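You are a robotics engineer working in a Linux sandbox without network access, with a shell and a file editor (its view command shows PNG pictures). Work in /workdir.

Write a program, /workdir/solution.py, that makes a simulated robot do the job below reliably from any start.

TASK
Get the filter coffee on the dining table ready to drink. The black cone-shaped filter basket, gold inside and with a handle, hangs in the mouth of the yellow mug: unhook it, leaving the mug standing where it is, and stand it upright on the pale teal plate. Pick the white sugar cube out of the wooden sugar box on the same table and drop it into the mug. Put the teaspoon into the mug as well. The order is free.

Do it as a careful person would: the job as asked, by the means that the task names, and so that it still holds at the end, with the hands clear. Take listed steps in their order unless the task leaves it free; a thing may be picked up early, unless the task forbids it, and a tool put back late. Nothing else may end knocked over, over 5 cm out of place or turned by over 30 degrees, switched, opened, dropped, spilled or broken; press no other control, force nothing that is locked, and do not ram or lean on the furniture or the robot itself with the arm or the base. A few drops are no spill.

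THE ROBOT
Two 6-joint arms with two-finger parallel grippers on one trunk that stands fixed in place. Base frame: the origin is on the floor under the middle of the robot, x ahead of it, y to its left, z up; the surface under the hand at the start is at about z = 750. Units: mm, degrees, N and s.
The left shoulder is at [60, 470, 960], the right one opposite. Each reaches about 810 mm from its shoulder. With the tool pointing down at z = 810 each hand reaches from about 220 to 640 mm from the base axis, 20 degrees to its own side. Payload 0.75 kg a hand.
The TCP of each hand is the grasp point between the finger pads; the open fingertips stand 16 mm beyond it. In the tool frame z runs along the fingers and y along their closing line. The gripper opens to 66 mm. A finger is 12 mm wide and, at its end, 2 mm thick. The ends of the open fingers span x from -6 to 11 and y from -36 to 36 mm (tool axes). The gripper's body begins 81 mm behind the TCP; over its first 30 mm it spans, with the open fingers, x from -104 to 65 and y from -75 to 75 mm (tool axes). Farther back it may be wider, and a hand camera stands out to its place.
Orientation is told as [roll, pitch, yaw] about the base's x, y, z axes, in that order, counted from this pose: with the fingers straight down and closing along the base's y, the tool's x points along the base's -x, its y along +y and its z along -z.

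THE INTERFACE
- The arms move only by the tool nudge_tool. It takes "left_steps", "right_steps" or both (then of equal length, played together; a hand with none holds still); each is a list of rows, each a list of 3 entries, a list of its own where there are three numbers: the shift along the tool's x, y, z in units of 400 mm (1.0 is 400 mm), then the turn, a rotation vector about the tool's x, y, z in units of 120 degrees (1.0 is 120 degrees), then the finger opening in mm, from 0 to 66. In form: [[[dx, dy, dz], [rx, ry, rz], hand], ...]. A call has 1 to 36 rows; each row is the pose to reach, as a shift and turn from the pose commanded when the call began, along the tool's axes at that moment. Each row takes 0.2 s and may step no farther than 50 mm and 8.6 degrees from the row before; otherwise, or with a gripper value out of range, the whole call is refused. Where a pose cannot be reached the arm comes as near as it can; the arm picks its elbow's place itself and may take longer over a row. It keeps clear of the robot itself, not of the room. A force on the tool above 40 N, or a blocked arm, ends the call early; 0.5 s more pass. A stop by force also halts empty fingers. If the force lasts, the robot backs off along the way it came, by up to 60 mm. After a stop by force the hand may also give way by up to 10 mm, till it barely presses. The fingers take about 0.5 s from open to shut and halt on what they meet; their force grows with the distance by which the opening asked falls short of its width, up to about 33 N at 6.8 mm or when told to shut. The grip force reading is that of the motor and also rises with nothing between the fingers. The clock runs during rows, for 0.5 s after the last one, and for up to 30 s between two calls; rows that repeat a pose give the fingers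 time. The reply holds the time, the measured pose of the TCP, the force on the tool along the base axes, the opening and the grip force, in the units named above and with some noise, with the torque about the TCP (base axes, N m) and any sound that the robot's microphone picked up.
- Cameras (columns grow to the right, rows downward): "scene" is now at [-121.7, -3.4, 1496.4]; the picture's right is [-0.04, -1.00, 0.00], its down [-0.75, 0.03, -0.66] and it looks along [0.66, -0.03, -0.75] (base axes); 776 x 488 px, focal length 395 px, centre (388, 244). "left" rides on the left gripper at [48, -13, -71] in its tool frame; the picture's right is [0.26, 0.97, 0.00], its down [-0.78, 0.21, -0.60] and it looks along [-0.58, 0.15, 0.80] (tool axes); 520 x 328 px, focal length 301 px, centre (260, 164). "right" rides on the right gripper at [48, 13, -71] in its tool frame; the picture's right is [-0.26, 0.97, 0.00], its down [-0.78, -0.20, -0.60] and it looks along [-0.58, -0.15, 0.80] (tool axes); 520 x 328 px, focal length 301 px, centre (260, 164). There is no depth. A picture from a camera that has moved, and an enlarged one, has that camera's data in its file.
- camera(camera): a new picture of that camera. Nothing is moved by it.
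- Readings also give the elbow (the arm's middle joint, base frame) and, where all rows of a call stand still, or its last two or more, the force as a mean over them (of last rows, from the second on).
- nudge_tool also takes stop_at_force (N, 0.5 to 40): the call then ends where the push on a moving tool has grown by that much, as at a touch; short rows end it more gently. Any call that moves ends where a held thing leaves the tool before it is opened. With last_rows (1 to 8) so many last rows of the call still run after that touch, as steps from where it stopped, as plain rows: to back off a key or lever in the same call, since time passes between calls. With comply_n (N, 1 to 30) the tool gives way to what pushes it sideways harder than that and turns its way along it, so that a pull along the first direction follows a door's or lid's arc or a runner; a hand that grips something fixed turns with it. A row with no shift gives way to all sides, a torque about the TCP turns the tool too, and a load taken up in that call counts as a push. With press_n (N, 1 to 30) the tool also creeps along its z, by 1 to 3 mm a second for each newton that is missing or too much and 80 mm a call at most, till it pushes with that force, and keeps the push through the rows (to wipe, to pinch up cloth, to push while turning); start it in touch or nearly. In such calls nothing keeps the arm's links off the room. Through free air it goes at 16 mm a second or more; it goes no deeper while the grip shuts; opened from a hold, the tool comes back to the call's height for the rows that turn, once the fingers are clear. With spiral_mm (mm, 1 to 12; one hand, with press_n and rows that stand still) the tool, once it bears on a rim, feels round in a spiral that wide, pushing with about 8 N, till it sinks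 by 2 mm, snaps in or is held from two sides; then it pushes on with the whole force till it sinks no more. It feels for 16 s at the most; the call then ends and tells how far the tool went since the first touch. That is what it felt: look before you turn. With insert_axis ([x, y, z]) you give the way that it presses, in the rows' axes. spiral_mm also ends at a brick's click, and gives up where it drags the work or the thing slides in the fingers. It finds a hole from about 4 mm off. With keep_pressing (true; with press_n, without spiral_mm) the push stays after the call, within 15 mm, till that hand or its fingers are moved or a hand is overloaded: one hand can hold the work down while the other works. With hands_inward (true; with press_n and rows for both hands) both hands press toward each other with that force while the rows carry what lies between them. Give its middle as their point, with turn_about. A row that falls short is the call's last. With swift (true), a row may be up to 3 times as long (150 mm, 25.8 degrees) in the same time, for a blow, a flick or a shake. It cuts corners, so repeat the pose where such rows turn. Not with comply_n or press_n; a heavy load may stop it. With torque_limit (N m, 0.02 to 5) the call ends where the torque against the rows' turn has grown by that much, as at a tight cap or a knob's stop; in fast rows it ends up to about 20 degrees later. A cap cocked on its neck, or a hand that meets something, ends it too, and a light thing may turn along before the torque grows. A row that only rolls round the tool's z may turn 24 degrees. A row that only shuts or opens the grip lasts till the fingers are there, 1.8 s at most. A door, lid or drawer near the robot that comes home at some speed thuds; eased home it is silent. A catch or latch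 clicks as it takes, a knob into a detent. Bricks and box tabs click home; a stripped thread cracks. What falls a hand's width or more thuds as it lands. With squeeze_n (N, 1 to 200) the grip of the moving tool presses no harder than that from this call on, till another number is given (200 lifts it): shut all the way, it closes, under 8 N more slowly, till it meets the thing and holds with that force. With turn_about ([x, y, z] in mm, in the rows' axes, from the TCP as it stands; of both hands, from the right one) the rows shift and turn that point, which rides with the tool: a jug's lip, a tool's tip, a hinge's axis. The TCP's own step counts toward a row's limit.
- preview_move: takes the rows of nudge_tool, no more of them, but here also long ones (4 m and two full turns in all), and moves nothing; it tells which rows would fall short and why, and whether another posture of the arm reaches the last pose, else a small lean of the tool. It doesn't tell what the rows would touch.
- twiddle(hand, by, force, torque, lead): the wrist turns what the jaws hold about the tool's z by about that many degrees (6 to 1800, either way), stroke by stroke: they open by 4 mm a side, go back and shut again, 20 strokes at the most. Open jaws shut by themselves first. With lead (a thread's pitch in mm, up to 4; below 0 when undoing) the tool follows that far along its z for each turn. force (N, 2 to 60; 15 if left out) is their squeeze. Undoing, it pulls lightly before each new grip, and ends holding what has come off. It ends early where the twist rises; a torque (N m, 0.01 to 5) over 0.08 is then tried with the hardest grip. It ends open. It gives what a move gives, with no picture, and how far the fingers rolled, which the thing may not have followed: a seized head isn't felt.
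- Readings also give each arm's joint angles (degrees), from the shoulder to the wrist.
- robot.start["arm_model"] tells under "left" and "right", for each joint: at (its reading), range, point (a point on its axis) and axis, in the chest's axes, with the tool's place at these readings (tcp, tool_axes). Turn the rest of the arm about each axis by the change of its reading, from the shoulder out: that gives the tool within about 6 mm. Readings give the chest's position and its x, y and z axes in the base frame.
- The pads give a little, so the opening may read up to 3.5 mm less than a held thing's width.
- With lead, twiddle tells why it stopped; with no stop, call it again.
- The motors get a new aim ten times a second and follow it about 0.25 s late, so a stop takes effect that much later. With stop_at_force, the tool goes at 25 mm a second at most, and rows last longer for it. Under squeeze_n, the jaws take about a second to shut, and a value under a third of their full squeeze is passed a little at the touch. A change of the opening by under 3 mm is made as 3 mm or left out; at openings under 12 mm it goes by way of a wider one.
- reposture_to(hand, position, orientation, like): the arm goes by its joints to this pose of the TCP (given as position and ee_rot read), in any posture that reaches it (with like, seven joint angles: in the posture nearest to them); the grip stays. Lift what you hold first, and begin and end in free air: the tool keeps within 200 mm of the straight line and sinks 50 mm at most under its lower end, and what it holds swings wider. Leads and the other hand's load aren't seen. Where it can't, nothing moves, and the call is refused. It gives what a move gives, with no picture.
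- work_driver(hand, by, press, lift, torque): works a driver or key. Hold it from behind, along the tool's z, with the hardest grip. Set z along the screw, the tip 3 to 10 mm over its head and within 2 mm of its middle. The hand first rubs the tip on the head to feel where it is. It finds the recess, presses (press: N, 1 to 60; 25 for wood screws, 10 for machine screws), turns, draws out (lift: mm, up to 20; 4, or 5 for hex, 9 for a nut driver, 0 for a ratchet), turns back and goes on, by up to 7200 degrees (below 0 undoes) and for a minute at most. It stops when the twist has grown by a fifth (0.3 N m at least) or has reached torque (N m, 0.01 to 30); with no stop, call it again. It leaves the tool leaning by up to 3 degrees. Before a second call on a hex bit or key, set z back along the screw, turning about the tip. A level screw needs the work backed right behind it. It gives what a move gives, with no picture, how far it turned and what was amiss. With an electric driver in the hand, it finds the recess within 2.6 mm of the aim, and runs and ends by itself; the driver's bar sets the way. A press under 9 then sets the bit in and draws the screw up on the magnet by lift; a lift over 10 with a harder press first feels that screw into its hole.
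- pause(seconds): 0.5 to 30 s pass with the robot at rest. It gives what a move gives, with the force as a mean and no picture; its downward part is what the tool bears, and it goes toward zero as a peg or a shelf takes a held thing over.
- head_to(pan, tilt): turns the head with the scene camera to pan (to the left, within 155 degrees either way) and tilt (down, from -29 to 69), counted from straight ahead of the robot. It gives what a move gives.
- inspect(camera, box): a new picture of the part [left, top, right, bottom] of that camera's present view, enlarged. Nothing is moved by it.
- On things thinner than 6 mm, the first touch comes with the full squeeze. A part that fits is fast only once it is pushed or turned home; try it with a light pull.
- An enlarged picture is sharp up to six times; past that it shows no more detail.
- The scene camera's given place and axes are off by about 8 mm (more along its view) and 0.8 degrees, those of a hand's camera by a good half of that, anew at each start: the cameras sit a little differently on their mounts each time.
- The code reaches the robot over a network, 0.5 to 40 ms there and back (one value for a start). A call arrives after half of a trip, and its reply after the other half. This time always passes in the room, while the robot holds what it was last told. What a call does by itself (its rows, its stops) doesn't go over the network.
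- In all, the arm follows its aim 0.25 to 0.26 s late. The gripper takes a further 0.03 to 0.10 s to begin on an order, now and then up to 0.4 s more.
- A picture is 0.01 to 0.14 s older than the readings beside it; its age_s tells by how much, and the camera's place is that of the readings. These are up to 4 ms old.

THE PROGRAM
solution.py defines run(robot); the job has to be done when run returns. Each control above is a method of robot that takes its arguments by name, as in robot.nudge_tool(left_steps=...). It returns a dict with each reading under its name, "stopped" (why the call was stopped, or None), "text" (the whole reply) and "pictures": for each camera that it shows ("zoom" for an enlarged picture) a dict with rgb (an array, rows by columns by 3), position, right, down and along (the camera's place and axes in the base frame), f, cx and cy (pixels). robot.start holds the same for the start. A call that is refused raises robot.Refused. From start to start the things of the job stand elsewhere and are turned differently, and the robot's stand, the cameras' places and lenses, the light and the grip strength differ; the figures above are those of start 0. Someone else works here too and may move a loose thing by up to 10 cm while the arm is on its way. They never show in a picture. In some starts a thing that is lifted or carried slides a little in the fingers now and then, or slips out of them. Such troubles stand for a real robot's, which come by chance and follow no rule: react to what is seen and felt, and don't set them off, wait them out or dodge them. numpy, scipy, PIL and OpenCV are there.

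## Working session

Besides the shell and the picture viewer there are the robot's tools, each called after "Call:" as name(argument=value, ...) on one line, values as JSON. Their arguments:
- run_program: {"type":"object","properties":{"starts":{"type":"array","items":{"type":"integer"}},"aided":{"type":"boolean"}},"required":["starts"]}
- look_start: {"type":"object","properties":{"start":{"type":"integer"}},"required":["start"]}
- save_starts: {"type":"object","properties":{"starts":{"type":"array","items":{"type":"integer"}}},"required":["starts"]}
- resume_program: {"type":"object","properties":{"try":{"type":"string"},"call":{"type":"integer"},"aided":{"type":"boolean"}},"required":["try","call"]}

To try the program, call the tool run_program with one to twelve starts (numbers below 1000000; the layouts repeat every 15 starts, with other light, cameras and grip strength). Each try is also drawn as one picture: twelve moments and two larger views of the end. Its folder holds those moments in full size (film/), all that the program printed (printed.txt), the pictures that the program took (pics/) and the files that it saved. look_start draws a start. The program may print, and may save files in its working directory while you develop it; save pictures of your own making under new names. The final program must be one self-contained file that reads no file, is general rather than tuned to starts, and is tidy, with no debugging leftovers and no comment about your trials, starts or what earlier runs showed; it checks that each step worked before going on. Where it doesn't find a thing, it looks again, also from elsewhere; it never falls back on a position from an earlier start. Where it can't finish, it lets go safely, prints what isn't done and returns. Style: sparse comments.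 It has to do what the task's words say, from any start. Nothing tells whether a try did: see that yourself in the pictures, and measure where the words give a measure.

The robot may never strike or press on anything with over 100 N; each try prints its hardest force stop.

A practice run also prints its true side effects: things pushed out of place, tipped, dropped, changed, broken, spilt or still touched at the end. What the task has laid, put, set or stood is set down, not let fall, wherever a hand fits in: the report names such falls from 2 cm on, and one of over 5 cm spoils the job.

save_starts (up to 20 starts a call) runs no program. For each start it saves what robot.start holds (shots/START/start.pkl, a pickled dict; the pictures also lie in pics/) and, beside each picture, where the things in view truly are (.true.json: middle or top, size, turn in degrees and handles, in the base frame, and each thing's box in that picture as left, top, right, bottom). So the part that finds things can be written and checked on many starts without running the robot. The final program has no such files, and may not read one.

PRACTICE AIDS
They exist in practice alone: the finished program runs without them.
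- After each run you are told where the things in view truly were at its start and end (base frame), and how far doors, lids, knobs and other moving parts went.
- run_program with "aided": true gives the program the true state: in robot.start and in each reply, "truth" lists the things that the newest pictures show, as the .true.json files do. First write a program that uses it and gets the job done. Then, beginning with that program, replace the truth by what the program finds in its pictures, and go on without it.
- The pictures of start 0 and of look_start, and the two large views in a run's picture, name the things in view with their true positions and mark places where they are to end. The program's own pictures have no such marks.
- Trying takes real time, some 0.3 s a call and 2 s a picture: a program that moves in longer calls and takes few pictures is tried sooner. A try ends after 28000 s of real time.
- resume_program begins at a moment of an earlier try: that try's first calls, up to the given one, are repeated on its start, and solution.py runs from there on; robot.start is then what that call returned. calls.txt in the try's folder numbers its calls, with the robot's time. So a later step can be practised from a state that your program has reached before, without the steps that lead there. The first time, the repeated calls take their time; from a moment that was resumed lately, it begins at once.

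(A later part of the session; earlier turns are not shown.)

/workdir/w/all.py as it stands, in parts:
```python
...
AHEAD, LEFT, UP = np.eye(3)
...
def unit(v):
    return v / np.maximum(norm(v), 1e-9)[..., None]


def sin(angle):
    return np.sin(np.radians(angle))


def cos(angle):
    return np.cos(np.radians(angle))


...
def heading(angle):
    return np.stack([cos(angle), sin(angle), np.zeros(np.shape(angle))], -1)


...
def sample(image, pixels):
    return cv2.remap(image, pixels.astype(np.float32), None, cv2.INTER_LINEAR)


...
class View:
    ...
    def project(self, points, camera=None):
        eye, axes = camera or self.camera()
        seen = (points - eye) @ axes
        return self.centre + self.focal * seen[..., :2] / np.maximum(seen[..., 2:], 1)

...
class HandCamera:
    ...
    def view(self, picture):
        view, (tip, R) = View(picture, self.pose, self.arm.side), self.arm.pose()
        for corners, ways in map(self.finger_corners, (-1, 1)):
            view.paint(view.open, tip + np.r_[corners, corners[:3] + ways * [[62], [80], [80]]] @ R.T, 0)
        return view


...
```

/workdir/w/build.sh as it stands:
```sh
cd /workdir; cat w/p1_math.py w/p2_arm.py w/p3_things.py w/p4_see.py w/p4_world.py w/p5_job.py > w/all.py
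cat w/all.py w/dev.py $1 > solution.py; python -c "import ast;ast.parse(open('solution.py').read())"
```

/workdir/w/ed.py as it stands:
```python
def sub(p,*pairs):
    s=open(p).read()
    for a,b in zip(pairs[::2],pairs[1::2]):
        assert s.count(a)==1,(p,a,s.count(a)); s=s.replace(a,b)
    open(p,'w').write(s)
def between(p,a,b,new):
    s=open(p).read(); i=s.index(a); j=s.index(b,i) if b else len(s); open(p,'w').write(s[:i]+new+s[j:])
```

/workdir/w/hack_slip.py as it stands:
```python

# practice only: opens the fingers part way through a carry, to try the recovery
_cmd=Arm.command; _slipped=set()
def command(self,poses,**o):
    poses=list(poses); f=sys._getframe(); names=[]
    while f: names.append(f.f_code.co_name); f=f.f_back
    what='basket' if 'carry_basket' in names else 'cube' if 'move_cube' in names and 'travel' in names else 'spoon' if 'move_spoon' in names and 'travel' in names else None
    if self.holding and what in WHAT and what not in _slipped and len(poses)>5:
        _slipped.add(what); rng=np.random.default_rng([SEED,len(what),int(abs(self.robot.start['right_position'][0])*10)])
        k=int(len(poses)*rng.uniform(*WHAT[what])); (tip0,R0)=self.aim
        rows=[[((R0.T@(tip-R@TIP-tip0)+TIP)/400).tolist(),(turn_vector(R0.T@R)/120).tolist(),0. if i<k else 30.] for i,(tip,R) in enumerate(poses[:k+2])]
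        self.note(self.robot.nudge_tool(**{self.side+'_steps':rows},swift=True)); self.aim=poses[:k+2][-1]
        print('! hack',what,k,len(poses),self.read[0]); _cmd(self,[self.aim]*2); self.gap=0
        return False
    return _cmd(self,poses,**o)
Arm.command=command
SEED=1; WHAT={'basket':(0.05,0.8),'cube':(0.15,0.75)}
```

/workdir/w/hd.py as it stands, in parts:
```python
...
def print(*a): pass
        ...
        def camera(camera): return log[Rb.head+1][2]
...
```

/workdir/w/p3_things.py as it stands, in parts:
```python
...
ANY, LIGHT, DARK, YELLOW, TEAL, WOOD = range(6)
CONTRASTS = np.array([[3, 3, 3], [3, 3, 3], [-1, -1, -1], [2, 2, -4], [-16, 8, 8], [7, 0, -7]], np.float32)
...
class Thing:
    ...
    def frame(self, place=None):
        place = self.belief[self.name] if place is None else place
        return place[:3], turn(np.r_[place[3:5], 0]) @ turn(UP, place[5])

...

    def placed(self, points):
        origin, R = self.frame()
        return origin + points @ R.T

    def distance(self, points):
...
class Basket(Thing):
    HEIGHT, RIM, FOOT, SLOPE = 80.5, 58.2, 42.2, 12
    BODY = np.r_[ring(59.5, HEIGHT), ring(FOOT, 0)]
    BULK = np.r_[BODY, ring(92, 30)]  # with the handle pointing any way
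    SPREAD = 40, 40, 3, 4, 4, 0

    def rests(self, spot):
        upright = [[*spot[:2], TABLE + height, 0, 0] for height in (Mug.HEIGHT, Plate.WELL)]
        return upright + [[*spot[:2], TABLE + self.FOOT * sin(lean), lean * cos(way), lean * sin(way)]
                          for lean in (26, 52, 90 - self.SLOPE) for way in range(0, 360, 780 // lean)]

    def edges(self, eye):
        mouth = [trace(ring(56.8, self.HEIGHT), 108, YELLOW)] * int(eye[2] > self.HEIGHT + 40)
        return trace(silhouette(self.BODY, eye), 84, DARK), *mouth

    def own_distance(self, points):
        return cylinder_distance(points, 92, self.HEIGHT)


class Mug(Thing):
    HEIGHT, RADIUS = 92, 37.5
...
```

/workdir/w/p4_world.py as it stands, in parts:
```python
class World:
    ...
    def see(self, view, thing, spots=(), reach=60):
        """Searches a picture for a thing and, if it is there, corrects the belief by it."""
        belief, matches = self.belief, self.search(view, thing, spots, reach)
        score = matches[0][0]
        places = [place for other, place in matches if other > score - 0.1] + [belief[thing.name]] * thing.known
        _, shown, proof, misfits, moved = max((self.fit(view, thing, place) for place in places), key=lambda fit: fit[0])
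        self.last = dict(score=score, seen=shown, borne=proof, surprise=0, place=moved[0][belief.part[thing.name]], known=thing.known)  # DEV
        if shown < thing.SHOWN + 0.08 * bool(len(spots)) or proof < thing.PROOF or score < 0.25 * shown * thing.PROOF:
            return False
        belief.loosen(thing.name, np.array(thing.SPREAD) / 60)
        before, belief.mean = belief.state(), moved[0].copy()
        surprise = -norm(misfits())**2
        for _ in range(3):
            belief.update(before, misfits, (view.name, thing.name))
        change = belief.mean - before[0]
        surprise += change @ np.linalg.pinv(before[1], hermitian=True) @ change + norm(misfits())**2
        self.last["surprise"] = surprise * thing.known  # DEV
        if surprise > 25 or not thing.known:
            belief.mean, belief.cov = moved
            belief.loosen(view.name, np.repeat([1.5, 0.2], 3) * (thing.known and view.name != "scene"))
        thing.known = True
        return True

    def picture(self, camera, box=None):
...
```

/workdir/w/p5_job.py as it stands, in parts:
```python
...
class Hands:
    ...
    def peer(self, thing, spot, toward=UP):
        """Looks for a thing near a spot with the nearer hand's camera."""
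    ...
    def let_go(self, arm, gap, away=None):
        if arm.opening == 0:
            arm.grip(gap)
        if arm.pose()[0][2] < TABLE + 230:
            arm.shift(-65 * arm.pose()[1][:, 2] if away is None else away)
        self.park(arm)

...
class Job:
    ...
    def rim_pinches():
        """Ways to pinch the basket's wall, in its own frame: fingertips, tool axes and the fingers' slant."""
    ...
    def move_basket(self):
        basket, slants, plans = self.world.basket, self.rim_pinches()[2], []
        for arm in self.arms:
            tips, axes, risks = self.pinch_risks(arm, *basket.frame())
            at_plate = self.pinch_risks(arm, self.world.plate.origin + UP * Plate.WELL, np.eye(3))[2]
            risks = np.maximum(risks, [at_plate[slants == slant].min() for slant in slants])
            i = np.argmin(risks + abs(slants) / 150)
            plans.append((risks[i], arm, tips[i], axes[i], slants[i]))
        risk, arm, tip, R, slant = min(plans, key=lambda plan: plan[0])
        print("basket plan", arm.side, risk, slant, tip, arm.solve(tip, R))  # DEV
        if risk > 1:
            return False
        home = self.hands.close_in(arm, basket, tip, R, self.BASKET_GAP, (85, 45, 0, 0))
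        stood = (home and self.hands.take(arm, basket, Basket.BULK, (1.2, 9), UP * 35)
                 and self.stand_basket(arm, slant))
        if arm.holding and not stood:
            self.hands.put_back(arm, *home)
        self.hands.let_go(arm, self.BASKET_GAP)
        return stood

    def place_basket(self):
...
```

```bash
cd /workdir && python - <<'E'
import sys; sys.path.insert(0,'w')
from ed import *
sub('w/p3_things.py',
'''    def placed(self, points):
        origin, R = self.frame()
        return origin + points @ R.T
''','''    def examine(self, view):
        """Learns from a picture what the outline does not tell."""

    def placed(self, points):
        origin, R = self.frame()
        return origin + points @ R.T
''',
'''    SPREAD = 40, 40, 3, 4, 4, 0
''','''    SPREAD = 40, 40, 3, 4, 4, 0
    handle = np.zeros(3)  # the way it points, in the basket's own frame; zero while unknown

    def examine(self, view):
        """The handle is where a black rivet shows in the gold wall."""
        outward, (origin, R) = heading(np.arange(0, 360, 2)), self.frame()
        wall = outward * 54.3 + UP * 70
        pixels = view.project(self.placed(np.array([wall - 2 * UP, wall, wall + 2 * UP])))
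        shown = sample(view.open, pixels).min(0)
        gold = sample(view.logs @ CONTRASTS[YELLOW], pixels).mean(0) * shown
        inward = UP * sin(self.SLOPE) - outward * cos(self.SLOPE)
        facing = (unit((view.camera()[0] - origin) @ R - wall) * inward).sum(1) > 0.25
        dip = (np.minimum(np.roll(gold, 4), np.roll(gold, -4)) - gold) * shown * facing
        if dip.max() > 0.6:
            self.handle = outward[dip.argmax()]
''')
sub('w/p4_world.py','''        thing.known = True
        return True''','''        thing.known = True
        thing.examine(view)
        return True''')
sub('w/p5_job.py',
'''        basket, slants, plans = self.world.basket, self.rim_pinches()[2], []
''','''        basket, (on_rim, _, slants), plans = self.world.basket, self.rim_pinches(), []
        if not basket.handle.any():
            self.hands.peer(basket, basket.placed(UP * 40), basket.frame()[1][:, 2])
        at_handle = unit(on_rim * [1, 1, 0]) @ basket.handle > cos(35)
''',
'''            risks = np.maximum(risks, [at_plate[slants == slant].min() for slant in slants])
''','''            risks = np.maximum(risks + at_handle, [at_plate[slants == slant].min() for slant in slants])
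''',
'''        self.hands.let_go(arm, self.BASKET_GAP)
''','''        self.hands.let_go(arm, self.BASKET_GAP)
        basket.handle = Basket.handle
''','print("basket plan", arm.side,','print("basket plan", basket.handle, arm.side,')
sub('w/hack_slip.py',"SEED=1; WHAT={'basket':(0.05,0.8),'cube':(0.15,0.75)}","SEED=2; WHAT={'basket':(0.15,0.45),'cube':(0.2,0.6)}")
E
sh w/build.sh w/hack_slip.py; sed -n '/! hack cube/,$p' runs/013_start1/trace.txt | grep -v "^  #" | cut -c1-150 | grep "cube" | head -30
```

```text
! hack cube 9 13 [519.  -18.7 914.4]
     SEE 103 scene cube NO sc 0.07 seen 1.00 bo 0.34 sur 0 [654.4 174.6 755.8  -0.    0.   -7.6] [-9.6  3.7  6.9 -0.   0.3  0.5]
     SEE 106 left cube NO sc 0.09 seen 1.00 bo 0.43 sur 0 [675.1 179.3 755.8  -0.   -0.    7. ] [ 1.9  0.1  1.5 -0.5 -0.8  1. ]
     SEE 110 left cube NO sc 0.07 seen 0.98 bo 0.39 sur 0 [678.7 178.3 755.8  -0.   -0.    6.8] [ 2.6  0.4  2.6 -0.7 -0.8  1.4]
     SEE 115 scene cube NO sc 0.09 seen 0.98 bo 0.40 sur 0 [473.6  15.4 750.    0.   -0.1 -14.6] [-9.4  4.1  7.  -0.   0.3  0.5]
     SEE 116 scene cube NO sc 0.08 seen 0.15 bo 0.79 sur 0 [458.7 114.9 750.   -0.   -0.   29.2] [-9.4  4.1  7.  -0.   0.3  0.5]
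     SEE 117 scene cube NO sc 0.08 seen 0.53 bo 0.49 sur 0 [528.9 184.2 750.    0.   -0.   33.7] [-9.4  4.1  7.  -0.   0.3  0.5]
     SEE 120 right cube NO sc 0.11 seen 0.17 bo 1.06 sur 0 [590.7  -8.9 750.   -0.   -0.    0. ] [ 4.1  0.1 -2.1  2.5  0.7 -1.4]
     SEE 124 right cube NO sc 0.15 seen 0.26 bo 0.64 sur 0 [545.6  -5.3 750.    0.   -0.    5.2] [ 2.5 -1.2 -4.2  2.4  0.7 -1.6]
     SEE 128 left cube ok sc 0.31 seen 1.00 bo 0.88 sur 0 [545.4  62.8 750.   -0.    0.2  12.5] [-0.5  0.4  2.3 -0.7 -0.7  1.2]
cube plan left 10.258459813893422 [  1.9  -2.2 -25.   29.6   3.3   2.1   7.5]
cube plan right 56.333419980928284 [170.9  27.1 -20.9  22.6  -3.4   0.1   6.5]
     SEE 132 scene cube NO sc 0.02 seen 1.00 bo 0.35 sur 0 [657.3 174.6 755.6   0.   -0.   -0.4] [-10.6   3.5   7.2  -0.    0.3   0.5]
     SEE 135 left cube NO sc 0.03 seen 0.85 bo 0.76 sur 0 [545.5  62.6 750.    0.    0.2  10.7] [ 0.1  0.3  1.5 -0.7 -0.8  1.1]
     SEE 139 left cube NO sc 0.02 seen 1.00 bo 0.32 sur 0 [543.3 105.4 755.6   0.   -0.    2.1] [ 1.2  4.4  2.5 -1.  -0.9  1.2]
     SEE 142 scene cube NO sc 0.03 seen 0.96 bo 0.36 sur 0 [482.   13.4 750.   -0.   -0.1 -15.9] [-10.6   3.4   7.2  -0.    0.3   0.5]
     SEE 144 scene cube NO sc 0.08 seen 0.15 bo 0.79 sur 0 [456.2 114.8 750.   -0.   -0.   28.5] [-10.6   3.4   7.2  -0.    0.3   0.5]
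     SEE 145 scene cube NO sc 0.10 seen 0.98 bo 0.45 sur 0 [475.4  14.9 750.    0.   -0.1 -12. ] [-10.6   3.4   7.2  -0.    0.3   0.5]
     SEE 146 scene cube NO sc 0.08 seen 0.56 bo 0.41 sur 0 [527.  184.9 750.   -0.   -0.1  25.6] [-10.6   3.4   7.2  -0.    0.3   0.5]
     SEE 149 left cube NO sc 0.27 seen 1.00 bo 0.64 sur 0 [545.2  64.7 750.   -0.   -0.1  15. ] [-1.3  1.8  1.3 -1.  -1.1  1.4]
     SEE 153 left cube ok sc 0.26 seen 0.78 bo 0.69 sur 0 [547.7  63.2 750.   -0.1   0.2   9. ] [ 1.   1.6  0.5 -0.9 -1.2  1.3]
cube plan left 10.133211667161541 [  1.7  -1.8 -24.9  30.7   1.5   1.3   7.5]
cube plan right 56.16300279228697 [170.1  29.  -21.1  21.   -1.4   0.3   6.6]
     SEE 157 scene cube NO sc 0.01 seen 1.00 bo 0.34 sur 0 [657.7 174.2 755.5  -0.   -0.  -11.2] [-10.9   3.5   6.5   0.    0.3   0.5]
     SEE 160 left cube NO sc 0.03 seen 0.86 bo 0.64 sur 0 [546.9  62.6 750.   -0.    0.2   7.6] [ 0.4  2.   0.8 -0.8 -1.1  1.1]
     SEE 164 left cube NO sc 0.03 seen 1.00 bo 0.33 sur 0 [546.  104.7 755.5   0.    0.   -1.7] [ 1.4  5.4  2.3 -1.2 -1.2  1.2]
     SEE 167 scene cube NO sc 0.03 seen 0.98 bo 0.34 sur 0 [482.4  13.5 750.   -0.   -0.1 -15.1] [-10.8   3.5   6.5   0.1   0.3   0.5]
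     SEE 169 scene cube NO sc 0.09 seen 0.76 bo 0.37 sur 0 [489.6  -3.8 750.    0.   -0.   35.5] [-10.8   3.5   6.5   0.1   0.3   0.5]
     SEE 170 scene cube NO sc 0.09 seen 0.56 bo 0.48 sur 0 [526.2 184.2 750.    0.    0.   35.2] [-10.8   3.5   6.5   0.1   0.3   0.5]
     SEE 171 scene cube NO sc 0.08 seen 0.14 bo 0.85 sur 0 [455. 114. 750.  -0.  -0.  31.] [-10.8   3.5   6.5   0.1   0.3   0.5]
```

Call:
run_program(starts=[0,1,3,5,7,12,2,4], aided=true)

```text
start 0: the program ran to its end; ended at 185 s after 142 calls; force stops 0; side effects: none; picture: runs/014_start0/film.png
truly, at the start (base frame, mm): filter basket middle [474.0, -30.0, 882.0], turned 0.0 degrees; teal plate middle [328.0, 269.0, 758.0], turned -30.0 degrees; sugar cube middle [540.0, 140.0, 762.0], turned 0.0 degrees; yellow mug middle [475.0, -30.0, 796.0], turned 0.0 degrees; teaspoon middle [390.0, -180.0, 753.0], turned 90.0 degrees; wooden sugar box middle [555.0, 140.0, 777.0], turned 0.0 degrees
truly, at the end (base frame, mm): filter basket middle [345.0, 262.0, 796.0], turned -30.0 degrees; teal plate middle [328.0, 269.0, 758.0], turned -30.0 degrees; sugar cube middle [460.0, -21.0, 762.0], turned 30.0 degrees; yellow mug middle [475.0, -29.0, 796.0], turned 0.0 degrees; teaspoon middle [460.0, -22.0, 808.0], turned -78.0 degrees
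! hack basket 3 19 [425.2  94.5 927.4]
  #84 !! None ['heard: thud']
! hack cube 2 12 [525.3  96.4 921.2]
! mouth [np.int64(1504), np.int64(836), np.int64(495)]
Done.
cpu 26

start 1: the program ran to its end; ended at 200 s after 139 calls; force stops 0; side effects: filter basket tipped; filter basket is still touched; filter basket was dropped, not set down; picture: runs/014_start1/film.png
truly, at the start (base frame, mm): filter basket middle [524.0, -30.0, 882.0], turned 0.0 degrees; teal plate middle [399.0, 262.0, 758.0], turned 176.0 degrees; sugar cube middle [590.0, 140.0, 762.0], turned 0.0 degrees; yellow mug middle [525.0, -30.0, 796.0], turned 0.0 degrees; teaspoon middle [440.0, -180.0, 753.0], turned 90.0 degrees; wooden sugar box middle [605.0, 140.0, 777.0], turned 0.0 degrees
truly, at the end (base frame, mm): filter basket middle [237.0, -5.0, 779.0], turned 54.0 degrees; teal plate middle [399.0, 262.0, 758.0], turned 176.0 degrees; sugar cube middle [591.0, 141.0, 762.0], turned 0.0 degrees; yellow mug middle [525.0, -30.0, 796.0], turned 0.0 degrees; teaspoon middle [518.0, -32.0, 809.0], turned -171.0 degrees
! hack basket 5 18 [485.9 135.7 926.5]
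! mouth [np.int64(3020), np.int64(2411), np.int64(1744)]
Not done: basket onto the plate, sugar cube into the mug
cpu 58

start 3: the program ran to its end; ended at 232 s after 161 calls; force stops 0; side effects: filter basket tipped; picture: runs/014_start3/film.png
truly, at the start (base frame, mm): filter basket middle [524.0, 20.0, 882.0], turned 0.0 degrees; teal plate middle [340.0, 212.0, 758.0], turned 174.0 degrees; sugar cube middle [590.0, 190.0, 762.0], turned 0.0 degrees; yellow mug middle [525.0, 20.0, 796.0], turned 0.0 degrees; teaspoon middle [440.0, -130.0, 753.0], turned 90.0 degrees; wooden sugar box middle [605.0, 190.0, 777.0], turned 0.0 degrees
truly, at the end (base frame, mm): filter basket middle [472.0, 143.0, 806.0], turned 40.0 degrees; teal plate middle [337.0, 221.0, 758.0], turned 168.0 degrees; sugar cube middle [590.0, 190.0, 762.0], turned 0.0 degrees; yellow mug middle [525.0, 20.0, 796.0], turned 0.0 degrees; teaspoon middle [505.0, 25.0, 808.0], turned -39.0 degrees
! hack basket 4 17 [399.6 101.9 928.7]
! mouth [np.int64(1736), np.int64(797), np.int64(205)]
Not done: basket onto the plate, sugar cube into the mug
cpu 39

start 5: the program ran to its end; ended at 314 s after 210 calls; force stops 0; side effects: filter basket tipped; picture: runs/014_start5/film.png
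truly, at the start (base frame, mm): filter basket middle [524.0, -30.0, 882.0], turned 0.0 degrees; teal plate middle [365.0, 266.0, 758.0], turned -75.0 degrees; sugar cube middle [590.0, 140.0, 762.0], turned 0.0 degrees; yellow mug middle [525.0, -30.0, 796.0], turned 0.0 degrees; teaspoon middle [440.0, -180.0, 753.0], turned 90.0 degrees; wooden sugar box middle [605.0, 140.0, 777.0], turned 0.0 degrees
truly, at the end (base frame, mm): filter basket middle [457.0, 143.0, 797.0], turned 18.0 degrees; teal plate middle [365.0, 266.0, 758.0], turned -75.0 degrees; sugar cube middle [594.0, 138.0, 762.0], turned 0.0 degrees; yellow mug middle [525.0, -30.0, 796.0], turned 0.0 degrees; teaspoon middle [517.0, -29.0, 809.0], turned -170.0 degrees
! hack basket 5 20 [452.8 127.4 923.5]
  #64 !! None ["left hand out of reach, approached as far as the arm can: row 1 (row 1: the arm can't take that pose from this posture; short by 0.0 mm and 3.0 degrees)"]
! mouth [np.int64(3065), np.int64(2442), np.int64(1691)]
Not done: basket onto the plate, sugar cube into the mug
cpu 51

start 7: the program ran to its end; ended at 208 s after 155 calls; force stops 0; side effects: none; picture: runs/014_start7/film.png
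truly, at the start (base frame, mm): filter basket middle [474.0, -30.0, 882.0], turned 0.0 degrees; teal plate middle [307.0, 278.0, 758.0], turned 75.0 degrees; sugar cube middle [540.0, 140.0, 762.0], turned 0.0 degrees; yellow mug middle [475.0, -30.0, 796.0], turned 0.0 degrees; teaspoon middle [390.0, -180.0, 753.0], turned 90.0 degrees; wooden sugar box middle [555.0, 140.0, 777.0], turned 0.0 degrees
truly, at the end (base frame, mm): filter basket middle [319.0, 270.0, 796.0], turned -32.0 degrees; teal plate middle [307.0, 278.0, 758.0], turned 75.0 degrees; yellow mug middle [476.0, -30.0, 796.0], turned 0.0 degrees; teaspoon middle [460.0, -23.0, 809.0], turned -80.0 degrees
  #33 !! None ['heard: thud']
! hack basket 6 20 [404.4 147.7 915. ]
  #84 !! None ['heard: thud']
! hack cube 3 12 [523.   79.8 934.6]
! mouth [np.int64(1308), np.int64(695), np.int64(484)]
Done.
cpu 29

start 12: the program ran to its end; ended at 142 s after 128 calls; force stops 0; side effects: filter basket tipped; filter basket was dropped, not set down; picture: runs/014_start12/film.png
truly, at the start (base frame, mm): filter basket middle [524.0, -30.0, 882.0], turned 0.0 degrees; teal plate middle [348.0, 175.0, 758.0], turned 68.0 degrees; sugar cube middle [590.0, 140.0, 762.0], turned 0.0 degrees; yellow mug middle [525.0, -30.0, 796.0], turned 0.0 degrees; teaspoon middle [440.0, -180.0, 753.0], turned 90.0 degrees
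truly, at the end (base frame, mm): filter basket middle [490.0, 88.0, 805.0], turned 8.0 degrees; teal plate middle [348.0, 175.0, 758.0], turned 68.0 degrees; sugar cube middle [595.0, 147.0, 762.0], turned -3.0 degrees; yellow mug middle [525.0, -30.0, 796.0], turned 0.0 degrees; teaspoon middle [440.0, -180.0, 753.0], turned 90.0 degrees
! hack basket 3 17 [406.   22.1 912.1]
Not done: basket onto the plate, sugar cube into the mug, teaspoon into the mug
cpu 31

start 2: the program ran to its end; ended at 241 s after 181 calls; force stops 0; side effects: none; picture: runs/014_start2/film.png
truly, at the start (base frame, mm): filter basket middle [524.0, -30.0, 882.0], turned 0.0 degrees; teal plate middle [350.0, 278.0, 758.0], turned -105.0 degrees; sugar cube middle [590.0, 140.0, 762.0], turned 0.0 degrees; yellow mug middle [525.0, -30.0, 796.0], turned 0.0 degrees; teaspoon middle [440.0, -180.0, 753.0], turned 90.0 degrees; wooden sugar box middle [605.0, 140.0, 777.0], turned 0.0 degrees
truly, at the end (base frame, mm): filter basket middle [365.0, 272.0, 796.0], turned -50.0 degrees; teal plate middle [350.0, 278.0, 758.0], turned -105.0 degrees; yellow mug middle [527.0, -31.0, 796.0], turned -1.0 degrees; teaspoon middle [514.0, -23.0, 809.0], turned -96.0 degrees
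  #65 !! None ['heard: thud']
! hack basket 7 22 [389.6 101.  904.3]
! hack cube 4 13 [593.9  63.7 920.8]
! mouth [np.int64(1385), np.int64(956), np.int64(585)]
Done.
cpu 30

start 4: the program ran to its end; ended at 232 s after 167 calls; force stops 0; side effects: none; picture: runs/014_start4/film.png
truly, at the start (base frame, mm): filter basket middle [524.0, -30.0, 882.0], turned 0.0 degrees; teal plate middle [383.0, 158.0, 758.0], turned -88.0 degrees; sugar cube middle [590.0, 140.0, 762.0], turned 0.0 degrees; yellow mug middle [525.0, -30.0, 796.0], turned 0.0 degrees; teaspoon middle [440.0, -180.0, 753.0], turned 90.0 degrees; wooden sugar box middle [605.0, 140.0, 777.0], turned 0.0 degrees
truly, at the end (base frame, mm): filter basket middle [370.0, 165.0, 796.0], turned 145.0 degrees; teal plate middle [383.0, 158.0, 758.0], turned -88.0 degrees; sugar cube middle [517.0, -22.0, 762.0], turned 41.0 degrees; yellow mug middle [525.0, -30.0, 796.0], turned 0.0 degrees; teaspoon middle [518.0, -30.0, 809.0], turned -169.0 degrees
! hack basket 4 16 [435.8  16.6 943.6]
  #89 !! None ['heard: thud']
! hack cube 3 12 [553.2  66.1 927.7]
! mouth [np.int64(3127), np.int64(2498), np.int64(1761)]
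Done.
cpu 29
```

```bash
cd /workdir && for s in 1 3 5 12; do echo == $s; sed -n '/! hack basket/,/cube plan\|spoon plan/p' runs/014_start$s/trace.txt | grep "basket\|take\|!!" | grep -v "inspect" | cut -c1-140 | head -32; done
```

```text
== 1
! hack basket 5 18 [485.9 135.7 926.5]
      * filter basket [240.0, -3.0, 781.0] yaw 56.0 tilt 92 [689.0, 873.0]
      * filter basket [239.0, -5.0, 780.0] yaw 57.0 tilt 93 [687.0, 874.0]
     SEE 40 scene basket NO sc 0.23 seen 1.00 bo 0.45 sur 0 [604.7  97.6 791.2 -76.    0.7   0. ] [-11.1   5.    1.5   0.1  -0.1   0.3]
     SEE 41 scene basket NO sc 0.18 seen 1.00 bo 0.49 sur 0 [ 723.5 -257.5  791.4   74.1  -23.8    0. ] [-11.1   5.    1.5   0.1  -0.1   0.3
     SEE 42 scene basket NO sc 0.15 seen 1.00 bo 0.38 sur 0 [459.9 -34.1 791.1  16.   76.5   0. ] [-11.1   5.    1.5   0.1  -0.1   0.3]
     SEE 45 right basket ok sc 0.14 seen 0.42 bo 0.54 sur 0 [522.9 -44.  790.7 -74.7 -12.5   0. ] [ 5.3 -0.5 -1.   2.5  0.7 -1.2]
basket plan [0. 0. 0.] left 0.5078530035985631 15.0 [536.6   4.6 853.4] [-35.3  33.3 -66.9 -86.9  29.3   0.2]
     SEE 50 left basket NO sc 0.01 seen 0.59 bo 0.22 sur 0 [519.  -87.4 790.5 -74.5 -12.9   0. ] [ 0.1  0.4 -0.1 -0.7 -0.5  1.2]
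     SEE 53 scene basket NO sc 0.08 seen 1.00 bo 0.35 sur 0 [457.1 -34.2 791.1  15.7  76.3   0. ] [-11.5   4.8   4.2   0.1   0.2   0.3]
     SEE 55 scene basket NO sc 0.21 seen 1.00 bo 0.49 sur 0 [600.9  98.1 791.3 -75.9   0.5   0. ] [-11.5   4.8   4.2   0.1   0.2   0.3]
     SEE 56 scene basket NO sc 0.15 seen 1.00 bo 0.32 sur 0 [456.4 -21.4 791.  -13.1  76.    0. ] [-11.5   4.8   4.2   0.1   0.2   0.3]
     SEE 57 scene basket ok sc 0.16 seen 0.98 bo 0.50 sur 0 [ 720.2 -256.7  791.4   74.1  -23.7    0. ] [-11.4   5.2   4.2   0.1   0.1   0.3
      * filter basket [238.0, -5.0, 779.0] yaw 55.0 tilt 95 [685.0, 874.0]
     SEE 61 right basket NO sc -0.09 seen 0.48 bo 0.10 sur 0 [ 659.3 -280.4  791.1   74.7  -23.8    0. ] [ 5.2 -0.5 -1.   2.5  0.7 -1.2]
     SEE 62 right basket NO sc 0.06 seen 0.56 bo 0.36 sur 0 [ 688.3 -257.4  842.5   -3.    -0.6    0. ] [ 2.6  0.9  1.9  1.3  1.5 -1.1]
basket plan [0. 0. 0.] left 54.598150262261775 15.0 [ 697.8 -300.7  855.9] [-57.3  -0.6  -0.   51.3 137.2 145.9]
     SEE 64 scene basket ok sc 0.14 seen 1.00 bo 0.52 sur -0 [ 721.4 -258.5  791.6   74.   -23.6    0. ] [-9.7  5.2  5.1 -0.   0.2  0.2]
     SEE 68 right basket NO sc -0.09 seen 0.49 bo 0.11 sur 0 [ 671.8 -287.8  791.8   73.6  -23.6    0. ] [ 2.4  0.9  1.9  1.3  1.5 -1.1]
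     SEE 69 right basket NO sc 0.05 seen 0.56 bo 0.40 sur 0 [ 680.2 -254.7  841.9   -1.5   -0.6    0. ] [ 1.5  0.9  1.8  1.2  1.6 -1.1]
basket plan [0. 0. 0.] left 54.598150253804484 15.0 [ 696.9 -300.4  856.1] [-57.3  -0.6  -0.   51.2 137.2 145.9]
     SEE 71 scene basket ok sc 0.18 seen 1.00 bo 0.52 sur 0 [ 720.5 -258.2  791.8   74.   -23.6    0. ] [-9.   5.1  5.7 -0.   0.3  0.2]
     SEE 75 right basket NO sc -0.08 seen 0.59 bo 0.11 sur 0 [ 702.7 -285.1  791.8   73.9  -23.6    0. ] [ 1.4  0.9  1.7  1.2  1.6 -1. ]
     SEE 76 right basket NO sc 0.06 seen 0.56 bo 0.40 sur 0 [ 678.3 -253.8  841.9   -1.6   -0.6    0. ] [ 1.5  0.5  1.1  1.2  1.5 -1. ]
basket plan [0. 0. 0.] left 54.598150252634625 -15.0 [ 719.4 -307.7  855.3] [-59.5  -0.5  -0.   61.1 115.1  -9.1]
     SEE 78 scene basket NO sc 0.15 seen 1.00 bo 0.49 sur 0 [ 720.2 -258.4  791.4   74.   -23.7    0. ] [-8.6  5.1  6.1  0.   0.3  0.2]
     SEE 80 scene basket NO sc 0.21 seen 1.00 bo 0.45 sur 0 [602.2  96.4 791.2 -76.    0.7   0. ] [-8.6  5.1  6.1  0.   0.3  0.2]
     SEE 81 scene basket NO sc 0.15 seen 1.00 bo 0.36 sur 0 [458.5 -35.6 791.1  15.8  76.5   0. ] [-8.6  5.1  6.1  0.   0.3  0.2]
     SEE 82 scene basket NO sc 0.17 seen 1.00 bo 0.48 sur 0 [ 766.8 -270.2  791.4   73.8  -23.9    0. ] [-8.6  5.1  6.1  0.   0.3  0.2]
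     SEE 85 right basket ok sc 0.12 seen 0.42 bo 0.71 sur 0 [ 657.6 -296.   791.3   81.5    0.5    0. ] [ 1.6  0.5  1.2  1.2  1.6 -1. ]
== 3
! hack basket 4 17 [399.6 101.9 928.7]
     SEE 36 scene basket ok sc 0.44 seen 1.00 bo 0.80 sur 0 [490.7  92.2 791.1 -61.5 -49.3   0. ] [ 3.5 -5.6 -1.6 -0.6 -0.1 -0.2]
basket plan [0.9 0.5 0. ] left 0.013085704478144037 -40.0 [426.  107.1 838.4] [ -30.9   52.   -98.9  -79.    35.  -136.5]
     SEE 40 left basket ok sc 0.28 seen 0.45 bo 0.99 sur 2 [489.6  92.4 790.8 -61.5 -48.5   0. ] [ 0.2  0.2 -1.2  0.2  2.6  2.6]
     SEE 42 left basket ok sc 0.25 seen 0.39 bo 0.99 sur 1 [489.2  92.2 790.8 -61.5 -48.4   0. ] [ 0.1  0.3 -1.5  0.1  2.6  2.6]
  #47 t65.0 l 2 [425.7 110.8 838.8] [46.5, 13.2, 176.1] F [10.1, -7.8, -1.8] gap 3.4 command grip take
      * filter basket [475.0, 132.0, 803.0] yaw 37.0 tilt 76 [727.0, 880.0]
      * filter basket [472.0, 136.0, 831.0] yaw 38.0 tilt 73 [755.0, 907.0]
      * filter basket [471.0, 137.0, 877.0] yaw 38.0 tilt 73 [800.0, 953.0]
      * filter basket [472.0, 137.0, 921.0] yaw 38.0 tilt 73 [844.0, 997.0]
      * filter basket [468.0, 190.0, 865.0] yaw 38.0 tilt 75 [788.0, 941.0]
      * filter basket [473.0, 137.0, 809.0] yaw 39.0 tilt 73 [732.0, 885.0]
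      * filter basket [473.0, 136.0, 804.0] yaw 38.0 tilt 73 [728.0, 881.0]
      * filter basket [472.0, 140.0, 802.0] yaw 39.0 tilt 78 [729.0, 875.0]
     SEE 61 scene basket ok sc 0.45 seen 1.00 bo 0.77 sur 0 [487.3 100.3 791.1 -59.8 -51.9   0. ] [ 5.  -4.3  0.8 -0.5  0.1 -0.3]
basket plan [0.8 0.5 0. ] left 0.018055953320168863 -40.0 [426.5 115.4 843. ] [ -28.2   51.8 -100.9  -84.9   39.5 -135.9]
     SEE 65 left basket ok sc 0.27 seen 0.46 bo 0.99 sur 1 [486.6 100.1 790.9 -59.8 -51.3   0. ] [-0.4 -0.7 -2.1 -0.   2.6  2.7]
     SEE 67 left basket ok sc 0.25 seen 0.40 bo 0.97 sur 1 [486.3  99.9 791.  -59.8 -51.2   0. ] [-0.7 -0.8 -2.7 -0.1  2.6  2.7]
  #70 t104.1 l 2 [426.2 118.7 842.2] [51.4, 7.7, -179.3] F [-9.7, 3.6, 5.0] gap 5.0 command grip take
      * filter basket [470.0, 140.0, 803.0] yaw 40.0 tilt 76 [729.0, 877.0]
      * filter basket [470.0, 142.0, 831.0] yaw 41.0 tilt 74 [757.0, 905.0]
      * filter basket [469.0, 143.0, 878.0] yaw 41.0 tilt 74 [804.0, 952.0]
      * filter basket [468.0, 142.0, 921.0] yaw 40.0 tilt 74 [847.0, 995.0]
      * filter basket [467.0, 205.0, 857.0] yaw 41.0 tilt 75 [783.0, 931.0]
      * filter basket [467.0, 145.0, 811.0] yaw 41.0 tilt 74 [737.0, 885.0]
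      * filter basket [468.0, 143.0, 808.0] yaw 41.0 tilt 73 [734.0, 883.0]
      * filter basket [467.0, 144.0, 804.0] yaw 41.0 tilt 73 [730.0, 878.0]
      * filter basket [472.0, 143.0, 806.0] yaw 40.0 tilt 67 [734.0, 878.0]
     SEE 87 scene basket ok sc 0.26 seen 1.00 bo 0.51 sur 0 [601.1 142.7 791.6 -78.1  -0.2   0. ] [ 6.1 -3.3  1.7 -0.5  0.2 -0.5]
     SEE 91 left basket NO sc -0.10 seen 0.55 bo 0.12 sur 0 [649.2 193.1 791.5 -78.3  -0.3   0. ] [-0.9 -0.8 -2.7 -0.1  2.6  2.7]
     SEE 92 left basket ok sc 0.05 seen 0.36 bo 0.57 sur 464 [660.8 228.9 841.8   2.1  -1.6   0. ] [-1.1 -0.7 -2.5 -0.2  2.7  2.7]
basket plan [0. 0. 0.] left 0.0062374927401015875 -15.0 [626.7 269.8 902.3] [-23.3  40.9 -51.   12.1  59.5 -71.1]
== 5
! hack basket 5 20 [452.8 127.4 923.5]
     SEE 36 scene basket ok sc 0.28 seen 1.00 bo 0.78 sur 0 [462.5  92.6 791.4 -76.2 -17.9   0. ] [-1.7 -0.4 11.6 -0.2 -0.3  0.1]
     SEE 40 left basket ok sc 0.40 seen 0.88 bo 0.91 sur 1 [461.8  92.9 792.5 -76.1 -17.8   0. ] [-0.3  1.3 -0.3  1.2 -0.4 -1.1]
     SEE 41 left basket ok sc 0.50 seen 0.90 bo 0.92 sur 1 [460.9  93.3 791.4 -76.  -18.3   0. ] [-0.6  1.8 -1.   1.4 -0.3 -1.7]
basket plan [1.  0.1 0. ] left 0.03130376303215496 -15.0 [443.7 138.3 856.1] [ -18.6   44.3  -94.1  -87.7   61.5 -136. ]
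     SEE 44 left basket ok sc 0.29 seen 0.52 bo 0.93 sur 2 [460.8  93.  791.6 -76.3 -18.4   0. ] [ 0.5  2.9 -1.3  1.5 -0.4 -1.7]
     SEE 46 left basket ok sc 0.23 seen 0.44 bo 0.92 sur 0 [460.9  93.  791.6 -76.3 -18.4   0. ] [ 0.7  2.9 -0.9  1.5 -0.4 -1.7]
     SEE 49 left basket ok sc 0.18 seen 0.32 bo 0.95 sur 1 [461.   93.1 791.6 -76.3 -18.4   0. ] [ 1.   2.9 -0.3  1.6 -0.4 -1.7]
  #50 t72.2 l 2 [450.8 137.6 861.3] [67.7, -1.0, 179.7] F [-9.6, 3.6, 4.5] gap 2.1 command grip take
      * filter basket [463.0, 131.0, 804.0] yaw 13.0 tilt 78 [733.0, 875.0]
      * filter basket [462.0, 131.0, 831.0] yaw 14.0 tilt 78 [761.0, 901.0]
      * filter basket [460.0, 133.0, 876.0] yaw 14.0 tilt 78 [806.0, 945.0]
      * filter basket [460.0, 133.0, 921.0] yaw 14.0 tilt 78 [851.0, 990.0]
      * filter basket [465.0, 203.0, 840.0] yaw 14.0 tilt 78 [771.0, 910.0]
      * filter basket [459.0, 132.0, 812.0] yaw 14.0 tilt 78 [743.0, 881.0]
      * filter basket [460.0, 131.0, 809.0] yaw 14.0 tilt 78 [740.0, 878.0]
      * filter basket [462.0, 130.0, 807.0] yaw 14.0 tilt 79 [738.0, 876.0]
      * filter basket [461.0, 131.0, 805.0] yaw 14.0 tilt 78 [736.0, 874.0]
      * filter basket [462.0, 131.0, 803.0] yaw 13.0 tilt 78 [731.0, 875.0]
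  #64 !! None ["left hand out of reach, approached as far as the arm can: row 1 (row 1: the arm can't take that pose from this posture; shor
     SEE 69 scene basket ok sc 0.22 seen 1.00 bo 0.79 sur 0 [460.4  91.3 791.4 -75.8 -19.9   0. ] [-2.1 -1.6 12.5 -0.2 -0.2  0.3]
     SEE 73 left basket ok sc 0.51 seen 0.98 bo 0.86 sur 0 [460.2  91.4 791.4 -75.8 -19.9   0. ] [ 1.   2.3 -0.4  1.6 -0.4 -1.7]
     SEE 74 left basket ok sc 0.50 seen 1.00 bo 0.83 sur 0 [459.8  91.4 791.2 -75.8 -20.    0. ] [ 0.7  2.4 -1.1  1.6 -0.3 -1.8]
basket plan [1.  0.1 0. ] left 0.04471650230328543 -15.0 [449.4 138.3 856. ] [ -17.9   42.6  -92.9  -89.5   64.  -143.1]
     SEE 78 left basket ok sc 0.30 seen 0.55 bo 0.90 sur 1 [459.7  91.2 791.3 -75.9 -20.1   0. ] [ 1.6  3.5 -1.4  1.7 -0.3 -1.8]
     SEE 80 left basket ok sc 0.24 seen 0.45 bo 0.92 sur 1 [459.8  91.1 791.3 -76.  -20.1   0. ] [ 1.9  3.6 -0.9  1.7 -0.3 -1.8]
     SEE 85 left basket ok sc 0.16 seen 0.32 bo 0.87 sur 1 [459.8  91.1 791.2 -76.  -20.1   0. ] [ 2.1  3.6 -0.2  1.7 -0.4 -1.8]
  #87 t132.0 l 2 [456.  137.9 863.1] [70.4, -9.5, -177.2] F [13.0, -3.3, -2.7] gap 4.0 command grip take
      * filter basket [459.0, 131.0, 804.0] yaw 15.0 tilt 76 [734.0, 875.0]
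      * filter basket [459.0, 132.0, 836.0] yaw 15.0 tilt 76 [766.0, 907.0]
      * filter basket [457.0, 133.0, 881.0] yaw 15.0 tilt 76 [811.0, 951.0]
      * filter basket [456.0, 134.0, 926.0] yaw 15.0 tilt 75 [856.0, 996.0]
== 12
! hack basket 3 17 [406.   22.1 912.1]
      * filter basket [490.0, 88.0, 805.0] yaw 8.0 tilt 78 [720.0, 891.0]
     SEE 96 scene basket ok sc 0.31 seen 1.00 bo 0.75 sur 0 [486.1  46.9 791.  -76.8 -17.1   0. ] [-12.9   4.1   0.4   0.4  -0.1   0.2]
```

```bash
cd /workdir && grep -A3 -B3 "#64 !!" runs/014_start5/trace.txt | cut -c1-200; echo; sed -n '/! hack basket/,$p' runs/014_start12/trace.txt | grep -v "inspect" | cut -c1-140 | (head -24; echo ...; tail -12)
```

```text
      * wooden sugar box [607.0, 139.0, 777.0] yaw 0.0 tilt 0 [750.0, 805.0]
  #63 t88.4 l 1 [448.7 138.1 859. ] [67.8, -1.0, 179.4] F [5.3, -1.5, 4.6] gap 2.1 command touch_down put_back
  #64 t90.6 l 2 [448.9 138.  858.8] [67.7, -0.5, 179.1] F [-2.8, -0.5, -0.3] gap 43.9 command grip let_go
  #64 !! None ["left hand out of reach, approached as far as the arm can: row 1 (row 1: the arm can't take that pose from this posture; short by 0.0 mm and 3.0 degrees)"]
  #65 t91.6 l 2 [448.9 138.  858.8] [67.7, -0.5, 179.1] F [-2.3, 0.8, -0.8] gap 43.9 command grip let_go
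  #66 t93.5 l 7 [449.1 200.6 874.6] [67.9, -0.6, 179.0] F [12.7, -4.1, -9.9] gap 43.9 command follow glide
  #67 t100.8 l 34 [ 324.8  399.4 1070.5] [-1.8, 1.0, -0.7] F [3.8, -0.4, -6.0] gap 43.9 command follow travel

! hack basket 3 17 [406.   22.1 912.1]
  #91 t115.6 l 2 [406.3  23.2 912.1] [15.7, -22.8, -108.9] F [15.6, -15.3, 0.1] gap 0.0 command follow glide
      * filter basket [490.0, 88.0, 805.0] yaw 8.0 tilt 78 [720.0, 891.0]
  #92 t116.7 l 2 [405.8  23.6 912.1] [15.6, -22.7, -108.9] F [5.6, -6.6, -5.6] gap 43.9 command grip let_go
  #93 t118.6 l 7 [399.4  56.6 968.8] [15.7, -22.8, -108.5] F [12.3, -13.9, -0.3] gap 43.9 command follow glide
  #94 t123.2 l 20 [ 333.4  409.1 1076.9] [6.1, -0.4, -2.5] F [14.4, -5.6, 6.1] gap 43.9 command follow travel
     SEE 96 scene basket ok sc 0.31 seen 1.00 bo 0.75 sur 0 [486.1  46.9 791.  -76.8 -17.1   0. ] [-12.9   4.1   0.4   0.4  -0.1   0.2]
     SEE 97 scene plate ok sc 0.49 seen 0.97 bo 0.95 sur 0 [347.8 174.2 750.   -0.1  -0.5  -0.2] [-12.8   4.    0.6   0.4  -0.1   0.2]
     SEE 98 scene mug ok sc 0.45 seen 1.00 bo 0.78 sur 1 [512.2 -30.5 750.1  -0.   -0.1  -1.7] [-12.3   4.    1.5   0.4  -0.    0.2]
     SEE 99 scene box ok sc 0.39 seen 0.79 bo 0.91 sur 108 [611.7 147.6 749.8  -0.    0.2  -3.7] [-13.3   4.1   0.4   0.4  -0.2   0.2]
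     SEE 100 scene cube ok sc 0.35 seen 1.00 bo 0.68 sur 0 [595.3 145.8 755.8  -0.   -0.   -2.2] [-13.3   4.2   0.5   0.4  -0.2   0.2]
cube plan left 0.39671231221174924 [271.2  27.    2.3  25.4  -1.4   0.5   4.8]
cube plan right 54.662806755056906 [178.3   9.9   1.6  33.5  -0.4  -0.1   4.7]
     SEE 101 scene mug ok sc 0.44 seen 1.00 bo 0.79 sur 0 [512.6 -30.6 750.1  -0.   -0.2  -1. ] [-13.    4.1   0.9   0.4  -0.1   0.2]
     SEE 102 scene box ok sc 0.41 seen 0.79 bo 0.94 sur 1 [612.1 147.7 749.7  -0.    0.3  -3.7] [-13.6   4.2   0.2   0.4  -0.2   0.2]
     SEE 103 scene cube ok sc 0.36 seen 1.00 bo 0.69 sur 0 [595.7 145.9 755.8  -0.   -0.   -2.1] [-13.6   4.2   0.2   0.4  -0.2   0.2]
cube plan left 0.39140052300265327 [271.3  27.    2.2  25.4  -1.4   0.4   4.9]
cube plan right 54.65874618189507 [179.6   9.5   1.2  33.8  -0.1  -0.1   4.1]
     SEE 104 scene mug ok sc 0.43 seen 1.00 bo 0.82 sur 0 [512.7 -30.4 750.1  -0.   -0.3  -2.8] [-13.3   4.    0.4   0.4  -0.2   0.2]
     SEE 105 scene box ok sc 0.41 seen 0.79 bo 0.96 sur -0 [612.3 147.8 749.7  -0.    0.4  -3.7] [-13.6   4.   -0.    0.4  -0.2   0.2]
     SEE 106 scene cube ok sc 0.35 seen 1.00 bo 0.70 sur 0 [595.8 146.  755.7  -0.    0.   -2. ] [-13.6   4.   -0.    0.4  -0.2   0.2]
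cube plan left 0.39164463031387353 [271.2  26.7   2.9  25.1  -1.7   0.5   4.6]
cube plan right 54.67701757694074 [177.8  10.7   2.6  32.   -0.4  -0.1   4.1]
     SEE 107 scene mug ok sc 0.45 seen 1.00 bo 0.80 sur 0 [512.8 -30.4 750.1  -0.   -0.4  -2.4] [-13.4   4.    0.2   0.5  -0.2   0.2]
...
```

```bash
cd /workdir && sed -n '/basket plan/,/! hack basket/p' runs/014_start12/trace.txt | grep -v "inspect" | cut -c1-150 | head -42
```

```text
basket plan [1. 0. 0.] left 0.025102391982208948 30.0 [457.4 -36.7 902.5] [-50.   34.6 -43.9  -8.7  53.8  52.2]
  #22 t30.9 l 19 [441.9  21.1 956.7] [15.6, -23.0, -101.6] F [-15.2, 16.4, -3.1] gap 43.9 command follow travel
     SEE 23 left basket ok sc 0.35 seen 0.78 bo 0.87 sur 1 [510.6 -30.3 842.1  -0.1   0.2   0. ] [ 1.2 -0.1  2.6 -6.6 -1.8 -0.7]
  #24 t32.5 l 5 [448.1 -16.8 932.1] [16.9, -23.0, -102.3] F [-15.9, 19.7, -3.0] gap 43.9 command follow glide
     SEE 25 left basket ok sc 0.21 seen 0.55 bo 0.86 sur 0 [510.5 -30.1 842.   -0.    0.1   0. ] [ 1.2 -0.2  3.  -6.6 -1.7 -0.7]
  #26 t34.1 l 5 [453.6 -40.7 891.7] [17.6, -23.1, -102.6] F [-16.4, 20.6, -0.2] gap 43.9 command follow glide
     SEE 27 left basket NO sc 0.04 seen 0.38 bo 0.50 sur 0 [512.1 -39.8 841.9   0.2   0.3   0. ] [ 1.2 -0.2  3.  -6.6 -1.7 -0.7]
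  #28 t36.1 l 7 [443.   -8.8 946.2] [17.7, -23.2, -102.3] F [17.1, -21.4, -0.7] gap 43.9 command follow glide
  #29 t37.6 l 5 [444.8  -5.8 988.5] [17.3, -22.5, -101.2] F [-1.7, 1.9, -9.0] gap 43.9 command follow glide
  #30 t42.0 l 19 [ 333.4  408.  1075.9] [6.1, 0.4, -2.3] F [13.6, -4.8, 6.8] gap 43.9 command follow travel
     SEE 31 scene basket ok sc 0.61 seen 1.00 bo 1.00 sur 0 [510.5 -30.2 841.9  -0.    0.2   0. ] [-13.3   4.2  -0.3   0.3  -0.2   0.3]
     SEE 32 scene plate ok sc 0.52 seen 1.00 bo 0.99 sur -0 [348.8 173.6 750.1  -0.   -0.3  -0. ] [-12.8   4.1   0.3   0.4  -0.2   0.2]
     SEE 33 scene mug ok sc 0.17 seen 0.38 bo 1.00 sur 1 [514.  -30.4 750.1   0.    0.   -4. ] [-12.8   4.   -0.    0.4  -0.2   0.2]
basket plan [1. 0. 0.] left 0.018072991745982266 30.0 [456.8 -36.4 901.9] [-50.3  35.2 -45.4  -8.4  52.4  52.1]
  #34 t47.1 l 19 [438.6  20.2 960.3] [16.4, -23.0, -101.8] F [-13.6, 16.8, -3.4] gap 43.9 command follow travel
     SEE 35 left basket ok sc 0.38 seen 0.78 bo 0.89 sur 0 [510.3 -30.  841.7   0.    0.2   0. ] [ 1.3 -0.4  3.1 -6.7 -1.5 -0.7]
  #36 t48.8 l 5 [448.7 -18.  928.8] [17.4, -23.2, -102.5] F [-15.8, 19.3, -3.2] gap 43.9 command follow glide
     SEE 37 left basket ok sc 0.21 seen 0.55 bo 0.81 sur 0 [510.4 -30.1 841.7  -0.    0.2   0. ] [ 1.3 -0.4  3.1 -6.7 -1.5 -0.7]
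  #38 t50.2 l 4 [453.3 -40.5 891.1] [17.3, -23.1, -102.4] F [-15.6, 20.1, -0.6] gap 43.9 command follow glide
  #39 t51.1 l 2 [454.  -41.9 893.9] [17.5, -23.3, -102.6] F [-6.7, 7.5, -6.6] gap 43.9 command follow glide
  #40 t52.0 l 2 [453.8 -41.5 893.7] [17.5, -23.2, -102.6] F [15.6, -18.5, -0.3] gap 43.9 command follow glide
  #41 t52.9 l 2 [453.8 -38.7 889.4] [17.2, -23.0, -102.5] F [18.3, -22.6, 0.5] gap 43.9 command follow glide
     SEE 42 left basket NO sc 0.04 seen 0.38 bo 0.56 sur 0 [511.8 -42.7 841.6  -0.2   0.7   0. ] [ 1.3 -0.4  3.1 -6.7 -1.5 -0.7]
  #43 t54.9 l 7 [443.   -6.  943.6] [17.0, -23.0, -102.5] F [16.6, -20.5, 0.1] gap 43.9 command follow glide
  #44 t56.5 l 5 [442.4  -3.7 984.3] [16.4, -22.7, -101.4] F [-0.4, -0.7, -8.7] gap 43.9 command follow glide
  #45 t60.9 l 19 [ 334.2  408.8 1076.2] [6.2, -0.1, -2.5] F [12.8, -5.2, 6.0] gap 43.9 command follow travel
     SEE 46 scene basket ok sc 0.61 seen 1.00 bo 1.00 sur 0 [510.3 -30.1 841.7  -0.    0.2   0. ] [-13.2   4.1  -0.    0.4  -0.2   0.3]
     SEE 47 scene plate ok sc 0.53 seen 1.00 bo 0.96 sur -0 [348.5 173.7 750.1  -0.   -0.4  -0.1] [-12.9   3.9   0.3   0.4  -0.1   0.3]
     SEE 48 scene mug ok sc 0.16 seen 0.38 bo 0.98 sur 0 [513.6 -30.2 750.1   0.    0.   -2.6] [-12.8   3.8   0.2   0.4  -0.1   0.2]
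basket plan [1. 0. 0.] left 0.017151636135256207 30.0 [456.7 -36.3 901.8] [-50.3  35.3 -45.6  -8.4  52.1  52.2]
  #49 t66.2 l 19 [441.6  20.5 957.4] [16.5, -23.2, -101.8] F [-14.8, 16.6, -3.0] gap 43.9 command follow travel
     SEE 50 left basket ok sc 0.37 seen 0.78 bo 0.87 sur 0 [510.2 -30.  841.5  -0.    0.3   0. ] [ 1.2 -0.3  3.  -6.7 -1.4 -0.8]
  #51 t67.8 l 5 [445.7 -17.8 931.4] [17.4, -22.9, -102.6] F [-15.7, 19.2, -3.2] gap 43.9 command follow glide
     SEE 52 left basket ok sc 0.22 seen 0.52 bo 0.87 sur 0 [510.3 -29.7 841.5   0.    0.2   0. ] [ 1.1 -0.3  3.2 -6.6 -1.4 -0.9]
  #53 t69.5 l 5 [452.9 -39.  890.7] [17.4, -23.0, -102.6] F [-16.3, 21.2, -0.5] gap 43.9 command follow glide
  #54 t70.4 l 2 [452.2 -42.2 893.5] [17.4, -23.5, -103.0] F [-18.0, 21.1, -1.7] gap 43.9 command follow glide
  #55 t71.3 l 2 [454.  -40.3 892.2] [17.2, -23.1, -102.7] F [-8.7, 9.4, 0.5] gap 43.9 command follow glide
     SEE 56 left basket NO sc 0.04 seen 0.39 bo 0.48 sur 0 [512.5 -45.1 840.9   1.6   0.8   0. ] [ 1.1 -0.3  3.2 -6.6 -1.4 -0.9]
  #57 t73.3 l 7 [445.6  -8.5 944.1] [17.2, -23.0, -102.2] F [17.5, -20.4, 0.9] gap 43.9 command follow glide
  #58 t74.8 l 5 [446.3  -5.2 985.8] [16.9, -22.9, -101.2] F [-0.3, -1.0, -9.7] gap 43.9 command follow glide
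  #59 t79.2 l 19 [ 334.8  408.7 1076.1] [5.9, 0.0, -2.4] F [14.1, -5.3, 5.8] gap 43.9 command follow travel
     SEE 60 scene basket ok sc 0.61 seen 1.00 bo 1.00 sur 0 [510.2 -29.8 841.4   0.    0.3   0. ] [-13.2   3.5   0.1   0.4  -0.2   0.3]
```

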